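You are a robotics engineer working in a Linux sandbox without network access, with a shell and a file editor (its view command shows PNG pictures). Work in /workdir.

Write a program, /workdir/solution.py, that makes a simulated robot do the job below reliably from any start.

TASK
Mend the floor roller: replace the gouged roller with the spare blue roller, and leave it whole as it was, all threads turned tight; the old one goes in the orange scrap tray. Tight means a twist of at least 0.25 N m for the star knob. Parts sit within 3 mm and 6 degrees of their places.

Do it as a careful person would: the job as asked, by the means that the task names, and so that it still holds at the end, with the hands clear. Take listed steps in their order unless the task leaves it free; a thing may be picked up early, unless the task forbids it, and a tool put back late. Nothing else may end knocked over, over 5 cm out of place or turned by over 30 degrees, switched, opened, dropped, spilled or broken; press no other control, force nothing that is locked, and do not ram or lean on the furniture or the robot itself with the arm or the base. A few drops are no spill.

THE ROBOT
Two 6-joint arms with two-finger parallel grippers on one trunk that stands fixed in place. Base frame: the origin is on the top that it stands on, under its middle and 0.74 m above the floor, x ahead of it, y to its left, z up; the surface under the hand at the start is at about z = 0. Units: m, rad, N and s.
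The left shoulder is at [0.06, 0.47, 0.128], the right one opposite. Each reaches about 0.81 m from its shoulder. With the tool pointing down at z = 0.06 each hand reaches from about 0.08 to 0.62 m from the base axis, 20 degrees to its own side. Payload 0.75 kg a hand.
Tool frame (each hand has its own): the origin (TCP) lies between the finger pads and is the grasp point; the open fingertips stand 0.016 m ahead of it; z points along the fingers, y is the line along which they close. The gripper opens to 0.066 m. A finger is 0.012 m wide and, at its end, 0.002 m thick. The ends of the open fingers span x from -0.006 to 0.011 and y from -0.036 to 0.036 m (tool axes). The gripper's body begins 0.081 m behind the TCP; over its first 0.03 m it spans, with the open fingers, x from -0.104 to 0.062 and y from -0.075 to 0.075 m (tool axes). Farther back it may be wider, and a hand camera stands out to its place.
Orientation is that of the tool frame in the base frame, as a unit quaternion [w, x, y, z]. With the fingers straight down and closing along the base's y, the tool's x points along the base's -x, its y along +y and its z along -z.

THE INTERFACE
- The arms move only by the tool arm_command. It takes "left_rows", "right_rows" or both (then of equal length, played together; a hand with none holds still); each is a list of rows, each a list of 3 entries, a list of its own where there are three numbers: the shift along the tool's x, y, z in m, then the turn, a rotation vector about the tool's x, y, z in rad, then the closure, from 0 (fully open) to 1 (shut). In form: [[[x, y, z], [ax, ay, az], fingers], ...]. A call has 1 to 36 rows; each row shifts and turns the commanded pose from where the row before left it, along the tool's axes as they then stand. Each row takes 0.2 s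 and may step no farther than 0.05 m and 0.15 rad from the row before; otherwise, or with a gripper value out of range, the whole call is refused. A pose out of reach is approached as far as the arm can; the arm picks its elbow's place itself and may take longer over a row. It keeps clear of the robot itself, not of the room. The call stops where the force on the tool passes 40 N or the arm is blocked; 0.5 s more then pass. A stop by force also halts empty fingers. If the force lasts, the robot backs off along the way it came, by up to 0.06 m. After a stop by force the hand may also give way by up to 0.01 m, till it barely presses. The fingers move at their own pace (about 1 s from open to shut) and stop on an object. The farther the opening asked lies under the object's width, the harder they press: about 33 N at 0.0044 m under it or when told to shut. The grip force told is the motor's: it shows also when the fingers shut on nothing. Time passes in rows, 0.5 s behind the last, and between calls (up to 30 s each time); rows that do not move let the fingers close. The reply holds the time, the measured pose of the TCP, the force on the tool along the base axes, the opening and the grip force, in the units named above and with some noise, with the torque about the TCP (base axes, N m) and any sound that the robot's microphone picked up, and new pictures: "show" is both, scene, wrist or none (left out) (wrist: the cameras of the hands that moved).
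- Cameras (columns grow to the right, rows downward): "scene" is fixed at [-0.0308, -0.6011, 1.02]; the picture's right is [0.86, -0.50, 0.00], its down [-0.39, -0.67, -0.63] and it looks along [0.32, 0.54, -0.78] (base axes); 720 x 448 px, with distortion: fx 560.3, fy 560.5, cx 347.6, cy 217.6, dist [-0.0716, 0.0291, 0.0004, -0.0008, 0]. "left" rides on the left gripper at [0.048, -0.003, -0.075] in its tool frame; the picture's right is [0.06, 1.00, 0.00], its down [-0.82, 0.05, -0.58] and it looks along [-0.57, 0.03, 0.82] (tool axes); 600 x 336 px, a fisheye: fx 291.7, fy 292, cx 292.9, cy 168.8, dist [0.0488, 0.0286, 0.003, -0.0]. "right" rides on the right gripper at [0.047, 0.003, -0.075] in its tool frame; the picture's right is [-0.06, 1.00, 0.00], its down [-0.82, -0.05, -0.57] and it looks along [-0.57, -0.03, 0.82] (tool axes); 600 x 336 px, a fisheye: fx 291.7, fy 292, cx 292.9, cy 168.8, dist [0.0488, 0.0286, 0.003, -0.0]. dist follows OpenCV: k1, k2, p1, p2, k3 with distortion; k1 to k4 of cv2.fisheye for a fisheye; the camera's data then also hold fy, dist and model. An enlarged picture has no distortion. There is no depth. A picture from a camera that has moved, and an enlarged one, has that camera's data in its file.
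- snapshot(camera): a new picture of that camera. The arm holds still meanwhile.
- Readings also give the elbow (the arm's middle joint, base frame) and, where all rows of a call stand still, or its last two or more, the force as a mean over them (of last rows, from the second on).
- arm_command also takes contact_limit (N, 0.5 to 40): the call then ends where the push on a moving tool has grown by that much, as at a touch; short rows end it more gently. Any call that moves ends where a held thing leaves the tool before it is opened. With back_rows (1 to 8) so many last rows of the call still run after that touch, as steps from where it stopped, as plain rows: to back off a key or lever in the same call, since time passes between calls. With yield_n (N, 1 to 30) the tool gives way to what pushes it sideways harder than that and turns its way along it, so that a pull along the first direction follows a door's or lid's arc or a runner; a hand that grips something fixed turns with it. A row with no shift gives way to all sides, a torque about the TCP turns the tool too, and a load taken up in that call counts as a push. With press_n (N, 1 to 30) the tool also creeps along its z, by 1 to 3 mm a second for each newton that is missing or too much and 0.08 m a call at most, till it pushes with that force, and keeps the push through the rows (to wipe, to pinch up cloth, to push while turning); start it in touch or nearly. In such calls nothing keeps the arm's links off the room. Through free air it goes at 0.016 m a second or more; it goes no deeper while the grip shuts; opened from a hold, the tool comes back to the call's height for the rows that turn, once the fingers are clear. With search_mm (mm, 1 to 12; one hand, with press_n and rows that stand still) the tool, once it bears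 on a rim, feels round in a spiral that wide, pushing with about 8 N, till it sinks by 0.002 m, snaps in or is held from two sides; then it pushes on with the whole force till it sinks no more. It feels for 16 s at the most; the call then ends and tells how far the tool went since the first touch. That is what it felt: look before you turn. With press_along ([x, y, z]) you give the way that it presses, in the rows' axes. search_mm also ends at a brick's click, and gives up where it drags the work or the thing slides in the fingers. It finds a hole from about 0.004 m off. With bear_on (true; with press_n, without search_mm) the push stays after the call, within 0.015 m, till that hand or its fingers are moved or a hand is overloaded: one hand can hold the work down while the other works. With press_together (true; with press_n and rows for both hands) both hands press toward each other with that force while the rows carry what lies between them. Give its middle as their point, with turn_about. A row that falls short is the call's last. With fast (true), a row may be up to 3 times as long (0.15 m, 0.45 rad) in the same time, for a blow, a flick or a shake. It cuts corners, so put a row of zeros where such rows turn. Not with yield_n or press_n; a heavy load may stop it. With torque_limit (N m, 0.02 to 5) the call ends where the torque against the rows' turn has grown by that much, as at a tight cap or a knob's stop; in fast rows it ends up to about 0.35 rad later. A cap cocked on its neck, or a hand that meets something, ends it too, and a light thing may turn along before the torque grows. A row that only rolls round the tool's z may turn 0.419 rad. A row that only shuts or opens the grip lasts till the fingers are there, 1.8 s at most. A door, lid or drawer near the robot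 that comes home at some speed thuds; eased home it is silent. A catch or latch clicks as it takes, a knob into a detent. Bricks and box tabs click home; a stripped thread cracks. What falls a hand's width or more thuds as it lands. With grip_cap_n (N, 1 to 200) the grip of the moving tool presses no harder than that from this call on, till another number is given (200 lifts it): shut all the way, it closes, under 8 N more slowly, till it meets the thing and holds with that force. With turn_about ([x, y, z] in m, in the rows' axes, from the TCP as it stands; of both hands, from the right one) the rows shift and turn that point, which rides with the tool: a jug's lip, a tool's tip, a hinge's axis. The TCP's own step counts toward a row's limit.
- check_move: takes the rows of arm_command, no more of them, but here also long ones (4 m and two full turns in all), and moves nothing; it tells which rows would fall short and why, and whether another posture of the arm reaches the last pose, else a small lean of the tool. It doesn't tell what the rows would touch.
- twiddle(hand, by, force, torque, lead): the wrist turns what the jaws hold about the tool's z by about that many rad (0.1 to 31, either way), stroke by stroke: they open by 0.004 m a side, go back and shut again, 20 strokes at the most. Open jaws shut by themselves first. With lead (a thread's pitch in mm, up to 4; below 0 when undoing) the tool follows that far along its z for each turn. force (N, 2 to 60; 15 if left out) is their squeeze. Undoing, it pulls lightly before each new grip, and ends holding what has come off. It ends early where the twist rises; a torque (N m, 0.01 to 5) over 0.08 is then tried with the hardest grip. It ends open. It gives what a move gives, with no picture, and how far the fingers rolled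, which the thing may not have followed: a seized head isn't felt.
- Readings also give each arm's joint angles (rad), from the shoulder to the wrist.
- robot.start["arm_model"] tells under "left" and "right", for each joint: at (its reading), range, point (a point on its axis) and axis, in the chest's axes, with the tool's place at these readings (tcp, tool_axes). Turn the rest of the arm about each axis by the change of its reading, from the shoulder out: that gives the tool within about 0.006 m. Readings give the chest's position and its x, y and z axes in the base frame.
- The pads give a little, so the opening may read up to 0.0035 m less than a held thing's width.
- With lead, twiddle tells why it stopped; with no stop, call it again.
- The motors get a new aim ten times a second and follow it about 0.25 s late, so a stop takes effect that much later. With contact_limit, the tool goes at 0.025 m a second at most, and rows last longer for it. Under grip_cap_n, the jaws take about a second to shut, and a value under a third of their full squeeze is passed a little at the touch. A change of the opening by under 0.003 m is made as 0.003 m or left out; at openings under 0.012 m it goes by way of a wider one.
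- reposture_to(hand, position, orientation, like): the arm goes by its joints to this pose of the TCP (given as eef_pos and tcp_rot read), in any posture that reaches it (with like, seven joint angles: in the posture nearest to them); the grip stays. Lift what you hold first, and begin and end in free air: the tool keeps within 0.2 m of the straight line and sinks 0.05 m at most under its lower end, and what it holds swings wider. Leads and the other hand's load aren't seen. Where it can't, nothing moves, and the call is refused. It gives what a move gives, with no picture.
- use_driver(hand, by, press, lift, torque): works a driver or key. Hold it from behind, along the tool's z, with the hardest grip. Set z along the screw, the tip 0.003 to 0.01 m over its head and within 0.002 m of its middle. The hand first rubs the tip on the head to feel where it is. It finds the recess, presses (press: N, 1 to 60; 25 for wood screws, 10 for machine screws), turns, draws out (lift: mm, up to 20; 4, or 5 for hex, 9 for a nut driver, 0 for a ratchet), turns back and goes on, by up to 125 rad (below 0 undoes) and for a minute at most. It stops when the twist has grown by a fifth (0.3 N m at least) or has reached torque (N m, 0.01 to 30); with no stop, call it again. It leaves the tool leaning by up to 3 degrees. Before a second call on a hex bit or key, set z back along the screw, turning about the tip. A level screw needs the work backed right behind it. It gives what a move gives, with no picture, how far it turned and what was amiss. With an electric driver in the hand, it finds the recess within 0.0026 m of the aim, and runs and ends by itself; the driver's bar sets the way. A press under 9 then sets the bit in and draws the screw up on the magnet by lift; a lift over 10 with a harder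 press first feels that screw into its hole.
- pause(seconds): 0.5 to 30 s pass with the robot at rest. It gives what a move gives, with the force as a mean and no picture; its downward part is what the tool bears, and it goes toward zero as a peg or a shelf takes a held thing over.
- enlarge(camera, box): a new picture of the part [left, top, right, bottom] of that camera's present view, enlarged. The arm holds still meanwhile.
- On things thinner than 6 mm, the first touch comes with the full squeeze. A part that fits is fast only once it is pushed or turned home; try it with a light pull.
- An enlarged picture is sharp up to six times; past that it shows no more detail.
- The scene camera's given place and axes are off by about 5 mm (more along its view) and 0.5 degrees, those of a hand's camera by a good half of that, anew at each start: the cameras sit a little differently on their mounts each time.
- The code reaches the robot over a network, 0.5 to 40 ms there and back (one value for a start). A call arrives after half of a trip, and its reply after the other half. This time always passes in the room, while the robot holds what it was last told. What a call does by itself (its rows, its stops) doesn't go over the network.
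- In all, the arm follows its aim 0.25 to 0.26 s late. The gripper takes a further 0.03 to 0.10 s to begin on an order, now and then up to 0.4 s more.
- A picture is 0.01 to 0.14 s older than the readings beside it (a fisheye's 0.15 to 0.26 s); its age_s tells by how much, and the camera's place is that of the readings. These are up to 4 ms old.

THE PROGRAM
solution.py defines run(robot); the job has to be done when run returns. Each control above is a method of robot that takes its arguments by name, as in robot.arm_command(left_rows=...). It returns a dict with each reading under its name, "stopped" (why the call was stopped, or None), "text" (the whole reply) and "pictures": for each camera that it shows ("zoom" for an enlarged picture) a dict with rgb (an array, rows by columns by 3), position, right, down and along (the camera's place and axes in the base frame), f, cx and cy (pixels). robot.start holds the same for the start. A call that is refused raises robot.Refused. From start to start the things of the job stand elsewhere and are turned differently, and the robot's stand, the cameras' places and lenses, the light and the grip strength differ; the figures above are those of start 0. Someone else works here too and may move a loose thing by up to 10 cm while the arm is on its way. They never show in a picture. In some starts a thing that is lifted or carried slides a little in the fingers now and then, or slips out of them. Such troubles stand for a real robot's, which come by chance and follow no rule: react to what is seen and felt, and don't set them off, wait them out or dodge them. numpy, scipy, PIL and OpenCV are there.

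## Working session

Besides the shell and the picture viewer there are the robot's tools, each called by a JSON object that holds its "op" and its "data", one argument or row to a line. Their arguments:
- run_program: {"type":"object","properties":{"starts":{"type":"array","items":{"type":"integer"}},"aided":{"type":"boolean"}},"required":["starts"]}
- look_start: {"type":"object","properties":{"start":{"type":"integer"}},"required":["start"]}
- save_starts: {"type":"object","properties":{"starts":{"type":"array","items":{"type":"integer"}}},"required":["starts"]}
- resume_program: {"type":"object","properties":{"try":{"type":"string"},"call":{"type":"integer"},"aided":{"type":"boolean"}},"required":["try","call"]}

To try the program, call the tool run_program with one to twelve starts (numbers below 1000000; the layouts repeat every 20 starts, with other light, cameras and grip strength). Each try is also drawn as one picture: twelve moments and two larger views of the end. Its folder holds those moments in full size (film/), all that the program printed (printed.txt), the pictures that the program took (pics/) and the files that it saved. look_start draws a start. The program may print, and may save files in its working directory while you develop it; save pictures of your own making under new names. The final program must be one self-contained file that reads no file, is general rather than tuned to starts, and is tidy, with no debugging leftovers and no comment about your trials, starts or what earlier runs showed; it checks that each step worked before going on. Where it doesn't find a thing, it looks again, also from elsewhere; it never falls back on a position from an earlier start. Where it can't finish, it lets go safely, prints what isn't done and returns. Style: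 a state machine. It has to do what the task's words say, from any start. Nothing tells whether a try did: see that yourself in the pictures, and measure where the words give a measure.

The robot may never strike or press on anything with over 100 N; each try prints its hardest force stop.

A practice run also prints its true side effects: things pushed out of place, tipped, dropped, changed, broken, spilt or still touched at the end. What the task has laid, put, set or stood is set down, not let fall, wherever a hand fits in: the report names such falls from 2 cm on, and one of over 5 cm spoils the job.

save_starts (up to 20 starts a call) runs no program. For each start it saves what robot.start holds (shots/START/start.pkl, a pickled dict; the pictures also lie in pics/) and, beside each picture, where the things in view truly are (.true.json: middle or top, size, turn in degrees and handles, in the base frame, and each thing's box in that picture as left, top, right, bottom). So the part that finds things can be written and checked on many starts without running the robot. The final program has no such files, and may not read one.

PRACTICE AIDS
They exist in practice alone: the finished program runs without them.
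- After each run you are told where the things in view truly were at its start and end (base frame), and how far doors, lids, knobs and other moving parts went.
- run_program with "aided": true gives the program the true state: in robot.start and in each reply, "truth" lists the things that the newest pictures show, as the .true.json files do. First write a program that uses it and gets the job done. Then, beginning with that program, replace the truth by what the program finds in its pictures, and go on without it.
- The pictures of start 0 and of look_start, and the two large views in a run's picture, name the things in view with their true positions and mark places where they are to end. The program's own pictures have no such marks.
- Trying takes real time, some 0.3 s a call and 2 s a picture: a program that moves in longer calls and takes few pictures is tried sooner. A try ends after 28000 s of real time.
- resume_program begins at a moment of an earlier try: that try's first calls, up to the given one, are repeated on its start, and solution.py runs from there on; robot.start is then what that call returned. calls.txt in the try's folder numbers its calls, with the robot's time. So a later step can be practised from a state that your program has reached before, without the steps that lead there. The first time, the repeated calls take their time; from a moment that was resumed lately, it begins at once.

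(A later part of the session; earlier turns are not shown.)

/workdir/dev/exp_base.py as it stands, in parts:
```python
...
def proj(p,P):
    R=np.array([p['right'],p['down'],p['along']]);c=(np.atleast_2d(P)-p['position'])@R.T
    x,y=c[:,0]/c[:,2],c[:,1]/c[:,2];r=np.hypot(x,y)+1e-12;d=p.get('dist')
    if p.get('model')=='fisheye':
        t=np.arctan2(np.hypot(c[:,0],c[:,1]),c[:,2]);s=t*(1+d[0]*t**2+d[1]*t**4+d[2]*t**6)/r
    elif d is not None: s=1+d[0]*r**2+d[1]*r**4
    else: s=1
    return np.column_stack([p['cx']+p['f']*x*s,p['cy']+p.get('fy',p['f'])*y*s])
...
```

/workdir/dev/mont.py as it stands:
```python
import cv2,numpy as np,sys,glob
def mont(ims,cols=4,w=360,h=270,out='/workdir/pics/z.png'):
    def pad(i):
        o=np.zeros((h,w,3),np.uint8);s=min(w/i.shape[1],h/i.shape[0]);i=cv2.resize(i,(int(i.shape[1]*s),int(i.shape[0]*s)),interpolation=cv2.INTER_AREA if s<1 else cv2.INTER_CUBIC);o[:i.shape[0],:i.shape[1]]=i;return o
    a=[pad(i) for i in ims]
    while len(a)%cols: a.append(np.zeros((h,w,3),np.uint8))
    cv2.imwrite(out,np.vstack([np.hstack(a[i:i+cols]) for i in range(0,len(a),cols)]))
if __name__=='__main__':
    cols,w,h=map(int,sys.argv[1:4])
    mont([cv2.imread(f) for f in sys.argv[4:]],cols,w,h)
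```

View /workdir/pics/z.png

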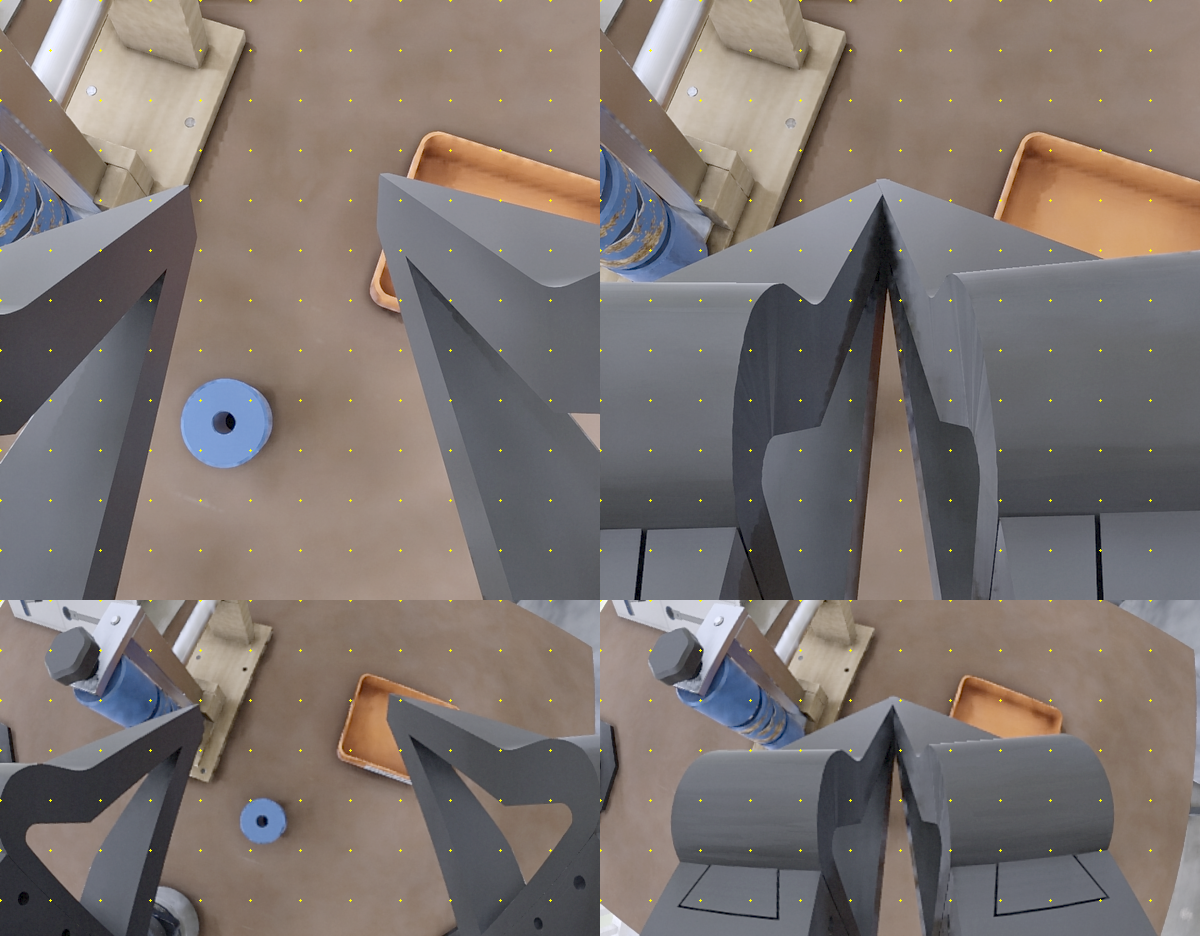

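```bash
cd /workdir; mkdir -p src; cat > src/a_geometry.py <<'E'
import math

import cv2
import numpy as np
from scipy.optimize import least_squares
from scipy.spatial import ConvexHull
from scipy.spatial.transform import Rotation

MM = 0.001
DEG = math.pi / 180
UP = np.array([0.0, 0.0, 1.0])


# ---------------------------------------------------------------- poses (4 x 4 matrices)

def pose(position=(0, 0, 0), rotation=None):
    out = np.eye(4)
    out[:3, 3] = position
    if rotation is not None:
        out[:3, :3] = rotation
    return out


def spin(vector):
    return cv2.Rodrigues(np.asarray(vector, float))[0]


def spin_vector(rotation):
    return Rotation.from_matrix(rotation).as_rotvec()


def placed(x, y, z=0.0, yaw=0.0):
    return pose((x, y, z), spin(UP * yaw))


def inverse(frame):
    return pose(-frame[:3, :3].T @ frame[:3, 3], frame[:3, :3].T)


def carry(frame, points):
    return np.asarray(points, float) @ frame[:3, :3].T + frame[:3, 3]


def nudge(twist):
    """The pose of a small shift and turn, given as six numbers."""
    return pose(twist[:3], spin(twist[3:]))


def difference(a, b):
    """The twist that leads from pose a to pose b, in a's axes."""
    step = inverse(a) @ b
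    return np.concatenate([step[:3, 3], spin_vector(step[:3, :3])])


def skew(v):
    return np.array([[0, -v[2], v[1]], [v[2], 0, -v[0]], [-v[1], v[0], 0]])


def adjoint(frame):
    """Takes a twist given in a frame's own axes to the axes that the frame is given in."""
    out = np.zeros((6, 6))
    out[:3, :3] = out[3:, 3:] = frame[:3, :3]
    out[:3, 3:] = skew(frame[:3, 3]) @ frame[:3, :3]
    return out


def spread(shift, turn):
    """Covariance of a twist from its standard deviations."""
    return np.diag(np.concatenate([np.broadcast_to(shift, 3), np.broadcast_to(turn, 3)]) ** 2.0)


def shifted(frame, shift):
    return pose(frame[:3, 3] + shift, frame[:3, :3])


def wrap(angle, period=2 * math.pi):
    return (angle + period / 2) % period - period / 2


def yaw_of(frame):
    return math.atan2(frame[1, 0], frame[0, 0])


def unit(v):
    return v / np.maximum(np.linalg.norm(v, axis=-1, keepdims=True), 1e-12)
E
cat > src/b_vision.py <<'E'


# ---------------------------------------------------------------- pictures

# How a material differs from what lies round it, as weights on log(red, green, blue).
CONTRAST = {'blue': (-0.7, 0.0, 0.7), 'unblue': (0.7, 0.0, -0.7), 'bright': (0.5, 0.5, 0.5),
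            'dark': (-0.8, -0.5, -0.2), 'orange': (0.8, 0.2, -0.5), 'any': None}
LOOKS = list(CONTRAST)


class View:
    """A picture with its lens."""

    def __init__(self, picture):
        self.rgb = np.asarray(picture['rgb'])
        self.size = np.array(self.rgb.shape[1::-1])
        self.told = pose(picture['position'],
                         Rotation.from_matrix(np.column_stack([picture[k] for k in ('right', 'down', 'along')])).as_matrix())
        self.focal = np.array([picture['f'], picture.get('fy', picture['f'])])
        self.centre = np.array([picture['cx'], picture['cy']])
        self.fisheye = picture.get('model') == 'fisheye'
        self.lens = np.asarray(picture.get('dist', np.zeros(5)), float)
        smooth = cv2.GaussianBlur(self.rgb.astype(np.float32), (0, 0), 0.9)
        self.log = np.log(smooth + 0.25 * float(np.median(smooth)) + 6)

    def project(self, points):
        """Pixels of points given in the camera's axes."""
        k = self.lens
        off = np.hypot(points[..., 0], points[..., 1]) + 1e-9
        if self.fisheye:
            a = np.minimum(np.arctan2(off, points[..., 2]), 1.6)
            radius = a * (1 + k[0] * a ** 2 + k[1] * a ** 4 + k[2] * a ** 6 + k[3] * a ** 8)
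        else:
            a = off / np.maximum(points[..., 2], 1e-4)
            near = np.minimum(a, 1.2)
            radius = a * (1 + k[0] * near ** 2 + k[1] * near ** 4)
        return self.centre + self.focal * points[..., :2] * (radius / off)[..., None]

    def rays(self, pixels):
        """Directions, in the camera's axes, of pixels."""
        flat = (np.asarray(pixels, float) - self.centre) / self.focal
        angles = np.linspace(0, 1.45, 600)
        along = np.column_stack([np.sin(angles), 0 * angles, np.cos(angles)])
        table = (self.project(along)[:, 0] - self.centre[0]) / self.focal[0]
        a = np.interp(np.linalg.norm(flat, axis=-1), table, angles)[..., None]
        return np.concatenate([unit(flat) * np.sin(a), np.cos(a)], axis=-1)

    def inside(self, pixels, margin=3):
        return np.all((pixels >= margin) & (pixels <= self.size - 1 - margin), axis=-1)

    def sample(self, pixels):
        """Log colours at pixels."""
        flat = pixels.reshape(len(pixels), -1, 2).astype(np.float32)
        out = cv2.remap(self.log, flat, None, cv2.INTER_LINEAR, borderMode=cv2.BORDER_REPLICATE)
        return out.reshape(pixels.shape[:-1] + (3,))


def contrast(step, look):
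    """How well a change of colour (inner less outer side) suits a material's edge."""
    weights = CONTRAST[look]
    if weights is None:
        grey = step.mean(axis=-1, keepdims=True)
        return np.linalg.norm(step - 0.6 * grey, axis=-1) * 1.2
    return np.maximum(step @ np.array(weights, np.float32), 0)


# ---------------------------------------------------------------- shapes

class Solid:
    """A convex solid. It hides what lies behind it; with a look, its edges are sought in pictures."""

    def __init__(self, corners, look=None, creases=False):
        self.corners = np.asarray(corners, float)
        self.look, self.creases = look, creases
        hull = ConvexHull(self.corners)
        self.planes = np.unique(hull.equations.round(6), axis=0)
        self.middle = self.corners.mean(axis=0)
        self.radius = np.linalg.norm(self.corners - self.middle, axis=1).max()
        face, side = np.nonzero(hull.neighbors > np.arange(len(hull.simplices))[:, None])
        ends = np.column_stack([hull.simplices[face, (side + 1) % 3], hull.simplices[face, (side + 2) % 3]])
        normals = np.stack([hull.equations[face, :3], hull.equations[hull.neighbors[face, side], :3]], axis=1)
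        bend = np.sum(normals[:, 0] * normals[:, 1], axis=1)
        real = bend < 0.99999
        self.ends, self.normals, self.sharp = self.corners[ends[real]], normals[real], bend[real] < 0.3

    def edges(self, eye):
        """Its visible edges: their ends, the way out of the solid, and their look."""
        front = np.einsum('nij,nj->ni', self.normals, eye - self.ends[:, 0]) > 0
        outline = front[:, 0] != front[:, 1]
        found = [(self.ends[outline], self.normals[outline].sum(axis=1), self.look)]
        if self.creases:
            crease = front.all(axis=1) & self.sharp
            found.append((self.ends[crease], self.normals[crease, 0] - self.normals[crease, 1], 'any'))
        return found

    def hides(self, eye, points, grow=-0.2 * MM):
        way = points - eye
        reach = np.clip(way @ (self.middle - eye) / np.sum(way * way, axis=1), 0, 1)
        near = np.linalg.norm(eye + way * reach[:, None] - self.middle, axis=1) < self.radius + abs(grow)
        hidden = np.zeros(len(points), bool)
        if near.any():
            rate = way[near] @ self.planes[:, :3].T
            rate[np.abs(rate) < 1e-12] = 1e-12
            cross = (grow - self.planes[:, 3] - self.planes[:, :3] @ eye) / rate
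            enter = np.where(rate < 0, cross, 0).max(axis=1)
            leave = np.where(rate > 0, cross, 1).min(axis=1)
            hidden[near] = enter < np.minimum(leave, 1)
        return hidden


class Mark:
    """A closed line on an upper face, such as the rim of a hole; its look is that of its inner side."""

    def __init__(self, points, look):
        self.corners = np.asarray(points, float)
        self.look = look
        self.ends = np.stack([self.corners, np.roll(self.corners, -1, axis=0)], axis=1)

    def edges(self, eye):
        count = len(self.ends) if eye[2] > self.corners[0, 2] else 0
        outward = self.ends.mean(axis=1) - self.corners.mean(axis=0)
        return [(self.ends[:count], unit(outward[:count]), self.look)]

    def hides(self, eye, points, grow=0.0):
        return np.zeros(len(points), bool)


def ring(radius, z, x=0.0, y=0.0, count=40):
    a = np.linspace(0, 2 * math.pi, count, endpoint=False)
    return np.column_stack([x + radius * np.cos(a), y + radius * np.sin(a), np.full(count, z)])


def cylinder(radius, low, high, chamfer=0.0, x=0.0, count=40):
    rings = [(radius, low + chamfer), (radius, high - chamfer)]
    if chamfer:
        rings += [(radius - chamfer, low), (radius - chamfer, high)]
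    return np.vstack([ring(r, z, x, 0.0, count) for r, z in rings])


def block(xs, ys, zs):
    return np.array([[x, y, z] for x in xs for y in ys for z in zs])


# ---------------------------------------------------------------- fitting a shape to a picture

class Outline:
    """Points along the edges of a shape that a camera should see, with the shape at `frame` in its axes.

    `others` lists (shape, frame in the camera's axes, margin) for what else may hide it."""

    def __init__(self, view, shape, frame, others=(), spacing=5.0):
        eye = inverse(frame)[:3, 3]
        found = [(ends, out, look, index) for index, solid in enumerate(shape) if solid.look
                 for ends, out, look in solid.edges(eye) if len(ends)]
        ends, out = (np.concatenate([f[k] for f in found]) for k in (0, 1))
        look = np.concatenate([np.full(len(f[0]), LOOKS.index(f[2])) for f in found])
        owner = np.concatenate([np.full(len(f[0]), f[3]) for f in found])
        pieces = np.ceil(np.linalg.norm(ends[:, 1] - ends[:, 0], axis=1) / (6 * MM)).astype(int)
        edge = np.repeat(np.arange(len(ends)), pieces)
        part = np.arange(len(edge)) - np.repeat(np.cumsum(pieces) - pieces, pieces)
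        step = (ends[edge, 1] - ends[edge, 0]) / pieces[edge, None]
        begin = ends[edge, 0] + step * part[:, None]
        a, b = view.project(carry(frame, begin)), view.project(carry(frame, begin + step))
        length = np.linalg.norm(b - a, axis=1) * (view.inside(a, -40) & view.inside(b, -40))
        total = np.cumsum(length)
        at = np.arange(spacing / 2, total[-1], spacing)
        pick = np.searchsorted(total, at)
        points = begin[pick] + step[pick] * (1 - (total[pick] - at) / length[pick])[:, None]
        edge = edge[pick]
        seen = carry(frame, points)
        keep = view.inside(view.project(seen))
        for index, solid in enumerate(shape):
            test = keep & (owner[edge] != index)
            keep[test] = ~solid.hides(eye, points[test])
        for other, where, margin in others:
            back = inverse(where)
            for solid in other:
                keep[keep] = ~solid.hides(back[:3, 3], carry(back, seen[keep]), margin)
        self.view, self.points, edge = view, points[keep], edge[keep]
        self.along, self.out = unit(ends[edge, 1] - ends[edge, 0]), out[edge]
        self.look, self.owner = look[edge], owner[edge]

    def lay(self, frame):
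        """Pixels, outward normals and the pixels' derivatives by a twist of the shape."""
        seen, tiny = carry(frame, self.points), 1e-5
        pixels = self.view.project(seen)
        by_shift = np.stack([(self.view.project(seen + tiny * axis) - pixels) / tiny for axis in frame[:3, :3].T], axis=2)
        tangent = unit(np.einsum('nij,nj->ni', by_shift, self.along))
        normals = np.column_stack([-tangent[:, 1], tangent[:, 0]])
        normals *= np.where(np.einsum('ni,nij,nj->n', normals, by_shift, self.out) < 0, -1, 1)[:, None]
        return pixels, normals, np.concatenate([by_shift, np.cross(self.points[:, None], by_shift)], axis=2)

    def match(self, pixels, normals, width):
        """For each point, the offset of the likeliest edge across it, and that edge's strength (0 to 1)."""
        offsets = np.arange(-math.ceil(2.5 * width) - 2, math.ceil(2.5 * width) + 3)
        tangent = np.column_stack([normals[:, 1], -normals[:, 0]])
        line = pixels[:, None] + normals[:, None] * offsets[:, None]
        colours = sum(self.view.sample(line + tangent[:, None] * t) for t in (-2.0, 0.0, 2.0)) / 3
        steps, offsets = colours[:, :-2] - colours[:, 2:], offsets[1:-1]
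        answer = np.zeros(steps.shape[:2])
        for index in np.unique(self.look):
            answer[self.look == index] = contrast(steps[self.look == index], LOOKS[index])
        left, mid, right = answer[:, :-2], answer[:, 1:-1], answer[:, 2:]
        strength = mid ** 2 / (mid ** 2 + 0.07 ** 2) * ((mid >= left) & (mid > right))
        place = offsets[1:-1] + np.clip(0.5 * (left - right) / np.minimum(left + right - 2 * mid, -1e-6), -0.5, 0.5)
        best = np.argmax(strength * np.sqrt(mid) * np.exp(-0.5 * (place / width) ** 2), axis=1)
        rows = np.arange(len(best))
        return place[rows, best], strength[rows, best]


class Fit:
    """Where a shape was found: its frame in the camera's axes, the information (inverse covariance) of a twist of
    it, and the share of its outline that lies on edges."""

    def __init__(self, frame, information=np.zeros((6, 6)), score=0.0, count=0):
        self.frame, self.information, self.score, self.count = frame, information, score, count


def refine(view, shape, frame, prior, covariance, others=(), widths=(4, 3, 2, 1.5, 1.2, 1.2)):
    """Pulls the shape's outline from `frame` onto the picture's edges, held loosely to the prior."""
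    stiffness = np.linalg.inv(covariance)
    for turn, width in enumerate(widths):
        if turn % 2 == 0:
            outline = Outline(view, shape, frame, others)
            count = len(outline.points)
            if count < 12:
                return Fit(frame)
        pixels, normals, slopes = outline.lay(frame)
        offset, strength = outline.match(pixels, normals, width)
        rows = np.einsum('ni,nij->nj', normals, slopes)
        pull, step = difference(frame, prior), np.zeros(6)
        for _ in range(4):
            weight = strength / (1 + ((offset - rows @ step) / (0.6 * width)) ** 2) ** 2
            information = (rows.T * weight) @ rows * min(1.0, 80 / count) / 0.6 ** 2
            step = np.linalg.solve(information + stiffness,
                                   (rows.T * weight) @ offset * min(1.0, 80 / count) / 0.6 ** 2 + stiffness @ pull)
        frame = frame @ nudge(step)
    score = float(np.mean(strength * np.exp(-0.5 * ((offset - rows @ step) / 1.2) ** 2)))
    return Fit(frame, information, score, count)


def edge_maps(view, looks, reach):
    """Edge strength by look and direction (16 of them), smeared over `reach` pixels, at half size."""
    small = cv2.resize(view.log, None, fx=0.5, fy=0.5, interpolation=cv2.INTER_AREA)
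    dx, dy = (cv2.Sobel(small, cv2.CV_32F, *order, scale=0.25) for order in ((1, 0), (0, 1)))
    size = max(1, round(reach / 2))
    disc = cv2.getStructuringElement(cv2.MORPH_ELLIPSE, (2 * size + 1,) * 2)
    maps = np.zeros((len(LOOKS), 16) + small.shape[:2], np.float32)
    for index in looks:
        answers = np.stack([contrast(-dx * math.cos(a) - dy * math.sin(a), LOOKS[index])
                            for a in np.arange(16) * math.pi / 8])
        answers *= (answers / (answers.max(axis=0) + 1e-6)) ** 8
        for direction, answer in enumerate(answers):
            strength = (answer ** 2 / (answer ** 2 + 0.12 ** 2)).astype(np.float32)
            maps[index, direction] = cv2.GaussianBlur(cv2.dilate(strength, disc), (0, 0), 0.7 * size)
    return maps


def locate(view, shape, prior, covariance, others=()):
    """Finds a shape whose frame in the camera's axes is known as roughly as `covariance` says."""
    outline = Outline(view, shape, prior, others)
    if len(outline.points) < 12:
        return Fit(prior)
    slopes = outline.lay(prior)[2]
    blur = math.sqrt(np.mean(np.einsum('nij,jk,nik->n', slopes, covariance, slopes)))
    guesses = [prior]
    if blur > 3:
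        outline = Outline(view, shape, prior, others, spacing=5.0 * max(1, len(outline.points) / 160))
        pixels, normals, slopes = outline.lay(prior)
        direction = np.round(np.arctan2(normals[:, 1], normals[:, 0]) * 8 / math.pi).astype(int) % 16
        maps = edge_maps(view, np.unique(outline.look), np.clip(blur / 8, 2, 5))
        slopes, root = slopes.reshape(-1, 6).astype(np.float32), np.linalg.cholesky(covariance)
        chance = np.random.default_rng(0)

        def rate(draws):
            moved = ((pixels.astype(np.float32).ravel() + (draws @ root.T).astype(np.float32) @ slopes.T) / 2).astype(int)
            u, v = np.clip(moved[:, 0::2], 0, maps.shape[3] - 1), np.clip(moved[:, 1::2], 0, maps.shape[2] - 1)
            return maps[outline.look, direction, v, u].mean(axis=1) - 0.002 * np.sum(draws ** 2, axis=1)

        draws = chance.normal(size=(int(np.clip(150 * blur, 1000, 8000)), 6)) * 1.2
        draws = draws[np.argsort(-rate(draws))[:16]]
        for scale in np.geomspace(0.5, min(0.1, 2 / blur), 7):
            trials = draws[:, None] + chance.normal(size=(len(draws), 80, 6)) * scale
            trials[:, 0] = draws
            marks = rate(trials.reshape(-1, 6)).reshape(len(draws), -1)
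            draws = trials[np.arange(len(draws)), marks.argmax(axis=1)]
        twists = []
        for twist in draws[np.argsort(-marks.max(axis=1))] @ root.T:
            if len(twists) < 3 and all(np.abs(slopes @ (twist - t)).mean() > 2 for t in twists):
                twists.append(twist)
        guesses += [prior @ nudge(twist) for twist in twists]
    fits = [refine(view, shape, guess, prior, covariance, others) for guess in guesses]
    return max(fits, key=lambda fit: fit.score)
E
cat > dev/tools.py <<'E'
import sys,pickle,glob,json,time
sys.path.insert(0,'/workdir/dev')
from mont import mont
def load(*names):
    g={}
    for f in sorted(glob.glob('/workdir/src/*.py')):
        if not names or f.split('/')[-1][0] in names: exec(compile(open(f).read(),f,'exec'),g)
    return g
E
cat > dev/draw.py <<'E'
def draw(view,items,scale=1,gamma=0.7,im=None):
    if im is None:
        im=np.ascontiguousarray((255*(view.rgb[:,:,::-1]/255.)**gamma).astype(np.uint8))
        im=cv2.resize(im,None,fx=scale,fy=scale,interpolation=cv2.INTER_CUBIC)
    for shape,frame,others in items:
        o=Outline(view,shape,frame,others)
        if len(o.points)==0: continue
        px,n,_=o.lay(frame);off,st=o.match(px,n,1.2)
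        for p,d,s in zip(px,off,st):
            c=(0,255,0) if abs(d)<1.2 and s>0.4 else (0,0,255)
            cv2.circle(im,tuple(int(round(v*16)) for v in (p+0.5)*scale-0.5),int(16*max(1,0.6*scale)),c,-1,cv2.LINE_AA,4)
    return im
E
python3 - <<'E'
import sys;sys.path.insert(0,'dev')
from tools import *
globals().update(load('a','b'))
def V(run,i):
    p=json.load(open(f'runs/{run}/pics/{i:03d}_zoom.json'));p['rgb']=cv2.imread(f'runs/{run}/pics/{i:03d}_zoom.png')[:,:,::-1];return View(p)
def hit(v,C,uv,ax,val):
    d=C[:3,:3]@v.rays(np.array(uv,float));o=C[:3,3];return (o+d*(val-o[ax])/d[ax])
# start 11 from above
v=V('002_start11',1);C=shifted(v.told,[-0.25,0,0])
from scipy.optimize import least_squares
def fix(v,C,pairs):
    f=lambda t:np.concatenate([(v.project(carry(inverse(C@nudge(t)),[p for p,_ in pairs]))-[u for _,u in pairs]).ravel(),t[:3]/0.005,t[3:]/0.009])
    r=least_squares(f,np.zeros(6));print('res',r.fun[:-6].round(1));return nudge(r.x)
pairs=[((0.058,0.016,0.219),(343,69)),((0.058,-0.016,0.219),(447,127)),((-0.016,0.016,0.219),(207,285)),((-0.016,-0.016,0.219),(311,349))]
N=fix(v,C,pairs);C=C@N
print('pin',hit(v,C,(368,141),2,0.220))
v2=V('002_start11',2)
for u in [(225,315),(347,383),(503,110),(390,52),(247,309),(339,363),(440,189)]: print('board',u,hit(v2,C,u,2,0.012).round(4))
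for u in [(417,15),(437,26),(427,47),(406,36),(477,47),(496,57),(486,78),(466,68)]: print('ear',u,hit(v2,C,u,2,0.125).round(4))
v3=V('002_start11',3)
for u in [(72,345),(123,329),(567,56)]: print('board',hit(v3,C,u,2,0.012).round(4))
for u in [(153,323),(321,420),(166,300),(335,398)]: print('seat',hit(v3,C,u,2,0.019).round(4))
for u in [(490,114),(478,137),(446,196),(416,178)]: print('blk',hit(v3,C,u,2,0.05).round(4))
print('bore',hit(v,C,(90,106),2,0.058),hit(v,C,(133,106),2,0.058),hit(v,C,(32,106),2,0.056),hit(v,C,(191,106),2,0.056))
# start 13 from the side
v=V('002_start13',1);C=shifted(v.told,[-0.25,-0.05,0])
pairs=[((0.058,0.016,0.219),(223,167)),((0.058,-0.016,0.219),(304,151)),((-0.016,0.016,0.219),(417,210)),((-0.016,-0.016,0.219),(494,194))]
C=C@fix(v,C,pairs)
v2=V('002_start13',2);v3=V('002_start13',3)
print('post',[hit(v,C,u,1,0.016).round(4) for u in [(225,200),(286,210),(225,440),(286,440)]])
print('knob',[hit(v,C,u,0,0).round(4) for u in [(412,97),(412,145),(412,195)]], [(C[:3,3]+C[:3,:3]@v.rays(np.array(u,float))*np.linalg.norm(C[:3,3]-[0,0,0.23])).round(4) for u in [(377,180),(448,180),(343,115),(483,115),(343,100),(343,140)]])
print('blk',[hit(v3,C,u,1,0.024).round(4) for u in [(160,140),(193,147),(257,170),(257,290),(160,283)]])
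print('board',[hit(v3,C,u,2,0.012).round(4) for u in [(410,425),(634,322),(403,397),(576,317),(30,240)]])
print('rest',[hit(v2,C,u,1,0.03).round(4) for u in [(169,319),(185,324),(184,200),(203,166)]],[hit(v2,C,u,1,0).round(4) for u in [(300,202),(300,227),(215,169)]])
E
```

```text
res [ 0.7 -0.7  0.6 -0.7 -1.5  2.3  0.2 -0.9]
pin [ 4.25485331e-02 -5.05865311e-05  2.20000000e-01]
board (225, 315) [-0.0471  0.0475  0.012 ]
board (347, 383) [-0.0441 -0.0527  0.012 ]
board (503, 110) [ 0.2039 -0.0489  0.012 ]
board (390, 52) [0.201  0.0486 0.012 ]
board (247, 309) [-0.0349  0.0362  0.012 ]
board (339, 363) [-0.0345 -0.0406  0.012 ]
board (440, 189) [ 0.1214 -0.0386  0.012 ]
ear (417, 15) [0.1813 0.0319 0.125 ]
ear (437, 26) [0.1812 0.0158 0.125 ]
ear (427, 47) [0.1631 0.0139 0.125 ]
ear (406, 36) [0.1628 0.0305 0.125 ]
ear (477, 47) [ 0.1816 -0.0157  0.125 ]
ear (496, 57) [ 0.1818 -0.0306  0.125 ]
ear (486, 78) [ 0.1638 -0.0322  0.125 ]
ear (466, 68) [ 0.1632 -0.0168  0.125 ]
board [-0.048   0.0474  0.012 ]
board [-0.035   0.0365  0.012 ]
board [ 0.1206 -0.039   0.012 ]
seat [-0.0302  0.0286  0.019 ]
seat [-0.0295 -0.0319  0.019 ]
seat [-0.0216  0.029   0.019 ]
seat [-0.0211 -0.0321  0.019 ]
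blk [ 0.0751 -0.0296  0.05  ]
blk [ 0.0664 -0.0301  0.05  ]
blk [ 0.0442 -0.0311  0.05  ]
blk [ 0.0444 -0.0203  0.05  ]
bore [0.0746003 0.0977086 0.058    ] [0.08181524 0.08613267 0.058     ] [0.06562728 0.11370998 0.056     ] [0.09235693 0.07082401 0.056     ]
res [ 1.2 -0.2 -2.2 -0.2  0.2  1.1  0.7 -0.7]
post [array([0.0575, 0.016 , 0.2093]), array([0.0333, 0.016 , 0.2106]), array([0.0563, 0.016 , 0.138 ]), array([0.0318, 0.016 , 0.1435])]
knob [array([0.    , 0.0013, 0.2462]), array([0.    , 0.0009, 0.2326]), array([0.    , 0.0004, 0.2183])] [array([0.0063, 0.0079, 0.2226]), array([-0.0082, -0.0052,  0.2231]), array([0.0161, 0.0118, 0.2401]), array([-0.0126, -0.0141,  0.2409]), array([0.0167, 0.0112, 0.2441]), array([0.015 , 0.0127, 0.2333])]
blk [array([0.0772, 0.024 , 0.0524]), array([0.0631, 0.024 , 0.0542]), array([0.0364, 0.024 , 0.0546]), array([0.0357, 0.024 , 0.0173]), array([0.0767, 0.024 , 0.0066])]
board [array([-0.0487,  0.05  ,  0.012 ]), array([-0.0463, -0.0497,  0.012 ]), array([-0.0353,  0.0381,  0.012 ]), array([-0.0326, -0.0399,  0.012 ]), array([0.1186, 0.0393, 0.012 ])]
rest [array([0.1784, 0.03  , 0.0116]), array([0.1605, 0.03  , 0.013 ]), array([0.1611, 0.03  , 0.1068]), array([0.1406, 0.03  , 0.1364])] [array([0.0744, 0.    , 0.1191]), array([ 0.0741, -0.    ,  0.1013]), array([0.1614, 0.    , 0.1239])]
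```

```bash
cd /workdir; cat > dev/model0.py <<'E'
P0=dict(bx0=-.047,bx1=.202,by=.049,bz=.012,sx0=-.030,sy=.030,sz=.019,kx0=.040,kx1=.075,ky=.030,kz=.052,rx0=.161,rx1=.179,ry=.031,rz=.104,ey=.014,ez=.131,
 tr=.011,tz=.113,gx0=.215,gx1=.315,gr=.016,px0=.032,px1=.058,py=.016,rr=.024,rc=.002,sr=.018,pinx=.042,pinr=.0045,kr=.0185,kl=.0015,kz0=.232,kc=.002,hr=.0095,
 s1x=-.035,s1y=.038,s2x=.12,sR=.004,plx0=-.016,plx1=.058,ply=.016)
def along_x(c,z): return c[:,[2,1,0]]+[0,0,z]
def lobes(P,z,d=0):
    a=np.linspace(0,2*np.pi,48,endpoint=False);r=P['kr']+P['kl']*np.cos(6*a)-d
    return np.column_stack([r*np.cos(a),r*np.sin(a),np.full(48,z)])
def jig(P):
    S=[Solid(block((P['bx0'],P['bx1']),(-P['by'],P['by']),(0,P['bz'])),'bright',True),
       Solid(block((P['sx0'],.05),(-P['sy'],P['sy']),(P['bz'],P['sz']))),
       Solid(block((P['kx0'],P['kx1']),(-P['ky'],P['ky']),(P['bz'],P['kz']))),
       Solid(block((P['rx0'],P['rx1']),(-P['ry'],P['ry']),(P['bz'],P['rz'])),'any'),
       Solid(block((P['rx0'],P['rx1']),(P['ey'],P['ry']),(P['rz']-.005,P['ez'])),'bright',True),
       Solid(block((P['rx0'],P['rx1']),(-P['ry'],-P['ey']),(P['rz']-.005,P['ez'])),'bright',True),
       Solid(along_x(cylinder(P['tr'],.05,P['gx0']+.01,count=24),P['tz']),'any'),
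       Solid(along_x(cylinder(P['gr'],P['gx0'],P['gx1'],count=24),P['tz'])),
       Solid(block((P['px0'],P['px1']),(-P['py'],P['py']),(.012,.2111)),'any',True),
       Solid(block((P['plx0'],P['plx1']),(-P['ply'],P['ply']),(.211,.219)),'any',True),
       Mark(ring(P['pinr'],.2192,P['pinx']),'any'),
       Solid(np.vstack([lobes(P,P['kz0'],P['kc']),lobes(P,P['kz0']+P['kc']),lobes(P,.247-P['kc']),lobes(P,.247,P['kc'])]),'any'),
       Solid(cylinder(P['hr'],.219,.235),'dark')]
    for z in(.02,.086,.152): S.append(Solid(cylinder(P['rr'],z,z+.058,P['rc']),'blue'))
    for z in(.078,.144): S.append(Solid(cylinder(P['sr'],z,z+.008)))
    return S
F0=dict(tn=.0085,tf=-.0025,tz=.016,ti=0.,to=.002,bn=.021,bf=-.020,bi=.0045,bo=.022)
def fingers(F,w):
    S=[]
    for s in(1,-1):
        c=np.array([[x,y,F['tz']] for x in(F['tn'],F['tf']) for y in(F['ti'],F['to'])]+[[x,y,-.04] for x in(F['bn'],F['bf']) for y in(F['bi'],F['bo'])])
        S.append(Solid((c+[0,w/2,0])*[1,s,1],'dark'))
        c=np.array([[x,y,z] for y in(.003,.03) for x,z in((.023,-.030),(.032,-.045),(.032,-.07),(-.03,-.07),(-.019,-.035))])
        S.append(Solid((c+[0,w/2,0])*[1,s,1]))
    return S
def quatR(q): return Rotation.from_quat([q[1],q[2],q[3],q[0]]).as_matrix()
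def toolpose(r,n): return pose(r[n+'_eef_pos'],quatR(r[n+'_tcp_rot']))
MOUNT={n:pose((.0475,-.003*s,-.0755),Rotation.from_matrix(np.array([[.06*s,.998,0],[-.817,.049*s,-.575],[-.574,.034*s,.818]]).T).as_matrix()) for n,s in(('left',1),('right',-1))}
E
cat > dev/t1.py <<'E'
from tools import *
globals().update(load('a','b'));exec(open('dev/draw.py').read());exec(open('dev/model0.py').read())
J=jig(P0);ims=[];out=[]
for s,A in((4,(.3,0)),(11,(.25,0)),(6,(.25,.05))):
  L=pickle.load(open(f'runs/005_start{s}/log.pkl','rb'))
  for e in L:
    if e['tag']!='cal':continue
    n=e['arm'];v=View(e['zoom']);t=time.time()
    F=fingers(F0,e['r'][n+'_opening']);M=inverse(MOUNT[n])
    pr=inverse(v.told)@placed(*A)
    T=toolpose(e['r'],n);ad=adjoint(inverse(placed(*A))@T)
    cov=ad@spread(.007,2.5*DEG)@ad.T
    ff=locate(v,F,M,spread(.003,.3*DEG))
    oth=[(F,ff.frame,.0015)]
    f=locate(v,J,pr,cov,oth)
    Tt=placed(*A)@inverse(f.frame)@ff.frame
    print(s,n,'%.2f %.2f %d'%(ff.score,f.score,f.count),'mount',(difference(M,ff.frame)[:3]*1e3).round(1),'err',((Tt[:3,3]-T[:3,3])*1e3).round(1),(spin_vector(Tt[:3,:3]@T[:3,:3].T)/DEG).round(1),'%.1fs'%(time.time()-t))
    if s==11: ims.append(draw(v,[(J,f.frame,oth),(F,ff.frame,())]))
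    out.append((s,A,e,f.frame,f.score,ff.frame,ff.score))
pickle.dump(out,open('dev/cal1.pkl','wb'))
mont(ims[:6],3,500,500)
E
python3 dev/t1.py
```

```text
4 left 0.62 0.51 782 mount [ 0.7 -3.6 -2.2] err [2.9 7.3 0.9] [-0.1  1.9  2. ] 0.8s
4 left 0.71 0.58 696 mount [ 1.2 -3.5  0.7] err [ 6.5  7.7 -1.6] [-0.1  1.8  2.1] 0.5s
4 left 0.79 0.52 907 mount [ 1.2 -3.5  0.7] err [ 4.7  5.9 -0.9] [0.3 2.2 2. ] 0.6s
4 left 0.79 0.49 884 mount [ 1.2 -3.5  0.8] err [ 4.4  6.6 -2. ] [-0.4  2.4  1.8] 0.5s
4 left 0.90 0.48 754 mount [-2.7 -0.9 10.6] err [  7.4   4.9 -12.2] [-0.4  1.4  2.2] 0.5s
4 left 0.65 0.51 891 mount [ 0.7 -3.3  2. ] err [ 1.4  6.1 -2.3] [-0.1  2.   2.5] 0.5s
4 left 0.50 0.50 686 mount [-1.8 -2.1  0.7] err [ 8.6  9.7 -2.8] [-1.4  1.2  2.9] 0.5s
4 left 0.57 0.47 803 mount [-3.8 -1.2 -1.2] err [ 6.6  8.  -2.3] [-1.2  0.5  2.9] 0.5s
4 left 0.79 0.51 477 mount [ 1.5 -4.   1.2] err [ 6.7 11.7  0.9] [-2.5 -0.1  3. ] 0.4s
4 left 0.95 0.44 770 mount [-1.4 -1.8  7.2] err [ 2.6 13.  -7.7] [-2.2  0.7  3. ] 0.5s
4 left 0.55 0.47 621 mount [ 2.7 -4.2  3.2] err [12.8 12.3  1.9] [-1.2  2.7  2.4] 0.5s
4 left 0.50 0.44 845 mount [-5.8  5.8 -3.6] err [-0.8 -5.2 -3.6] [-0.3  1.2  2. ] 0.6s
4 right 0.69 0.50 902 mount [2.5 1.6 0.6] err [-5.6  4.8  3.3] [2.7 0.5 0.5] 0.6s
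4 right 0.72 0.48 739 mount [ 2.3  1.9 -0.4] err [-4.4  1.5  7. ] [ 3.2  0.8 -0.6] 0.5s
4 right 0.81 0.55 812 mount [-1.5 -1.2  8. ] err [ -2.8   7.8 -10.4] [2.  1.2 1.4] 0.5s
4 right 0.78 0.53 831 mount [-1.2 -1.2  7.6] err [-8.4  8.6 -6.5] [2.7 0.3 0. ] 0.6s
4 right 0.59 0.50 802 mount [-2.9 -1.4 -0.9] err [-15.3   0.6  -5.8] [1.2 1.1 0.8] 0.5s
4 right 0.61 0.42 681 mount [-3.1 -1.5 -1.5] err [-13.8   2.5  -8.9] [-0.2  2.6  0.4] 0.5s
4 right 0.69 0.42 492 mount [ 2.5  1.2 -1.5] err [-11.    0.7  -4.3] [0.1 2.3 0.4] 0.4s
4 right 0.58 0.43 860 mount [-3.8 -1.7 -2. ] err [-13.4  11.6  -6.8] [0.3 2.4 0.3] 0.5s
11 left 0.73 0.50 836 mount [ 1.4 -1.4 -2.2] err [-3.6 -8.   6.7] [ 1.1 -2.7 -2.2] 0.6s
11 left 0.78 0.46 622 mount [ 1.4 -1.6 -2.9] err [-6.5 -8.7  7.6] [ 0.1 -3.4 -2. ] 0.4s
11 left 0.76 0.49 897 mount [ 1.3 -1.6 -2.8] err [-1.9 -6.8  5.3] [-0.2 -3.4 -1.5] 0.6s
11 left 0.82 0.49 779 mount [ 1.3 -1.6 -2.8] err [-6.  -6.1  4.9] [ 0.  -3.7 -1.8] 0.5s
11 left 0.54 0.48 838 mount [-2.1  0.8  5.6] err [ 1.  -7.2  0.2] [-0.7 -2.9 -1.6] 0.6s
11 left 0.90 0.47 859 mount [-2.2  0.8  5.9] err [-1.2 -9.4 -4.2] [-0.3 -3.  -1. ] 0.5s
11 left 0.73 0.47 695 mount [-1.5  0.4  4.2] err [ -9.9 -14.2  -1.8] [ 0.6 -2.2 -2.9] 0.4s
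11 left 0.73 0.46 670 mount [-1.6  0.4  4.4] err [ -9.2 -18.2  -2. ] [ 0.6 -2.5 -3. ] 0.4s
11 left 0.65 0.50 489 mount [ 1.6 -1.8 -3.4] err [ -9.5 -14.6   3.8] [ 0.6 -2.7 -3.7] 0.4s
11 left 0.75 0.42 928 mount [-2.4  1.1  6.4] err [ -0.9 -15.   -2.5] [-0.3 -3.3 -2.6] 0.4s
11 left 0.45 0.45 818 mount [-4.7  1.6 -2.2] err [-9.5 -9.4  3. ] [-1.1 -2.9 -2.4] 0.4s
11 left 0.51 0.54 793 mount [-4.2  1.3 -2.2] err [ -6.  -11.2   2.4] [-0.2 -2.7 -1.3] 0.4s
11 right 0.75 0.48 947 mount [1.6 4.4 1.9] err [ 2.5 -1.2 -1.5] [ 0.5  1.1 -2. ] 0.4s
11 right 0.62 0.49 860 mount [ 0.5  4.4 -4.3] err [-0.7 -5.5  1.5] [ 0.7  1.9 -2. ] 0.4s
11 right 0.93 0.47 776 mount [-2.9  1.6 10.1] err [ 0.8 -2.1 -5.5] [ 1.6 -0.5 -1.9] 0.4s
11 right 0.81 0.50 875 mount [-1.6  2.4  7. ] err [-0.5 -0.1 -6.6] [ 0.3  0.9 -2.6] 0.4s
11 right 0.57 0.49 729 mount [-4.   1.7 -0.1] err [-0.7 -3.7 -2.8] [ 0.7  1.3 -1.2] 0.3s
11 right 0.55 0.40 786 mount [-3.6  1.9 -0.5] err [-2.2 -0.1 -3.7] [ 1.6  1.  -1.9] 0.3s
11 right 0.76 0.44 473 mount [ 1.3  4.2 -0.5] err [-1.2 -2.9  0.6] [ 2.3 -0.4 -2.5] 0.3s
11 right 0.78 0.43 862 mount [-2.1  2.1  8.3] err [ 2.4 -2.3 -8.1] [ 2.2 -0.3 -2.2] 0.4s
6 left 0.68 0.47 827 mount [-2.1 -0.8  0. ] err [3.1 0.5 5.9] [ 3.3 -2.9 -1.2] 0.4s
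6 left 0.80 0.52 671 mount [-2.1 -0.8  0.2] err [4.7 0.  4.7] [ 2.8 -3.1 -1.5] 0.3s
6 left 0.76 0.50 932 mount [-2.1 -0.8  0.1] err [5.8 1.8 1.2] [ 2.7 -2.7 -1.8] 0.4s
6 left 0.76 0.48 828 mount [-2.1 -0.8  0.2] err [ 3.   0.7 -2.6] [ 3.  -3.5 -2. ] 0.4s
6 left 0.80 0.48 774 mount [-5.9  1.9  9.5] err [ 7.9 -1.2 -4.3] [ 2.6 -2.3 -1.7] 0.4s
6 left 0.81 0.51 903 mount [-2.1 -0.8  0.6] err [5.1 1.9 2.3] [ 2.5 -2.  -1.7] 0.4s
6 left 0.66 0.54 674 mount [-1.7 -1.  -0.2] err [ 2.1 -0.9  4.1] [ 2.7 -3.4 -1.4] 0.4s
6 left 0.74 0.49 775 mount [-2.1 -0.8  0.6] err [ 2.3 -5.8  6.5] [ 2.  -3.6 -2. ] 0.5s
6 left 0.85 0.51 477 mount [-1.9 -1.   0. ] err [ 3.5 -7.4  7.1] [ 2.3 -3.7 -2.3] 0.4s
6 left 0.83 0.47 921 mount [-4.6  1.   6.5] err [ 7.4 -3.6  0.8] [ 2.4 -2.8 -2. ] 0.6s
6 left 0.62 0.50 702 mount [-5.4  1.5  8.2] err [2.6 2.8 4.1] [ 1.3 -3.2 -1. ] 0.5s
6 left 0.54 0.51 774 mount [-5.8  1.8  9.2] err [ 7.8  0.2 -2. ] [ 2.4 -1.2 -1.1] 0.5s
6 right 0.71 0.50 944 mount [4.1 0.8 1.6] err [-1.5  2.   0.5] [0.5 0.  1.4] 0.6s
6 right 0.73 0.48 775 mount [4.1 0.9 1.5] err [-1.5  1.2  1.5] [ 0.7 -0.5  0.9] 0.5s
6 right 0.95 0.52 824 mount [ 0.2 -2.   9.1] err [  1.    4.3 -10.9] [-0.2  0.7  2. ] 0.5s
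6 right 0.53 0.51 872 mount [ 0.2 -1.2 -0.2] err [-8.4  2.6 -0.8] [0.8 0.8 1.3] 0.5s
6 right 0.58 0.53 805 mount [-0.1 -1.4 -0.1] err [-6.7 -1.9 -5.8] [-0.6 -0.2  0.9] 0.5s
6 right 0.59 0.42 660 mount [-0.9 -1.9 -0.8] err [-9.6 -3.5 -6.1] [-0.8 -0.1  0.9] 0.5s
6 right 0.71 0.46 479 mount [ 3.8  0.7 -0.8] err [-4.8 -1.9 -3.1] [-0.8  0.1  0.6] 0.4s
6 right 0.58 0.44 809 mount [-1.  -1.8 -0.9] err [-11.9  -0.9  -6.2] [0.7 0.6 1.1] 0.5s
```

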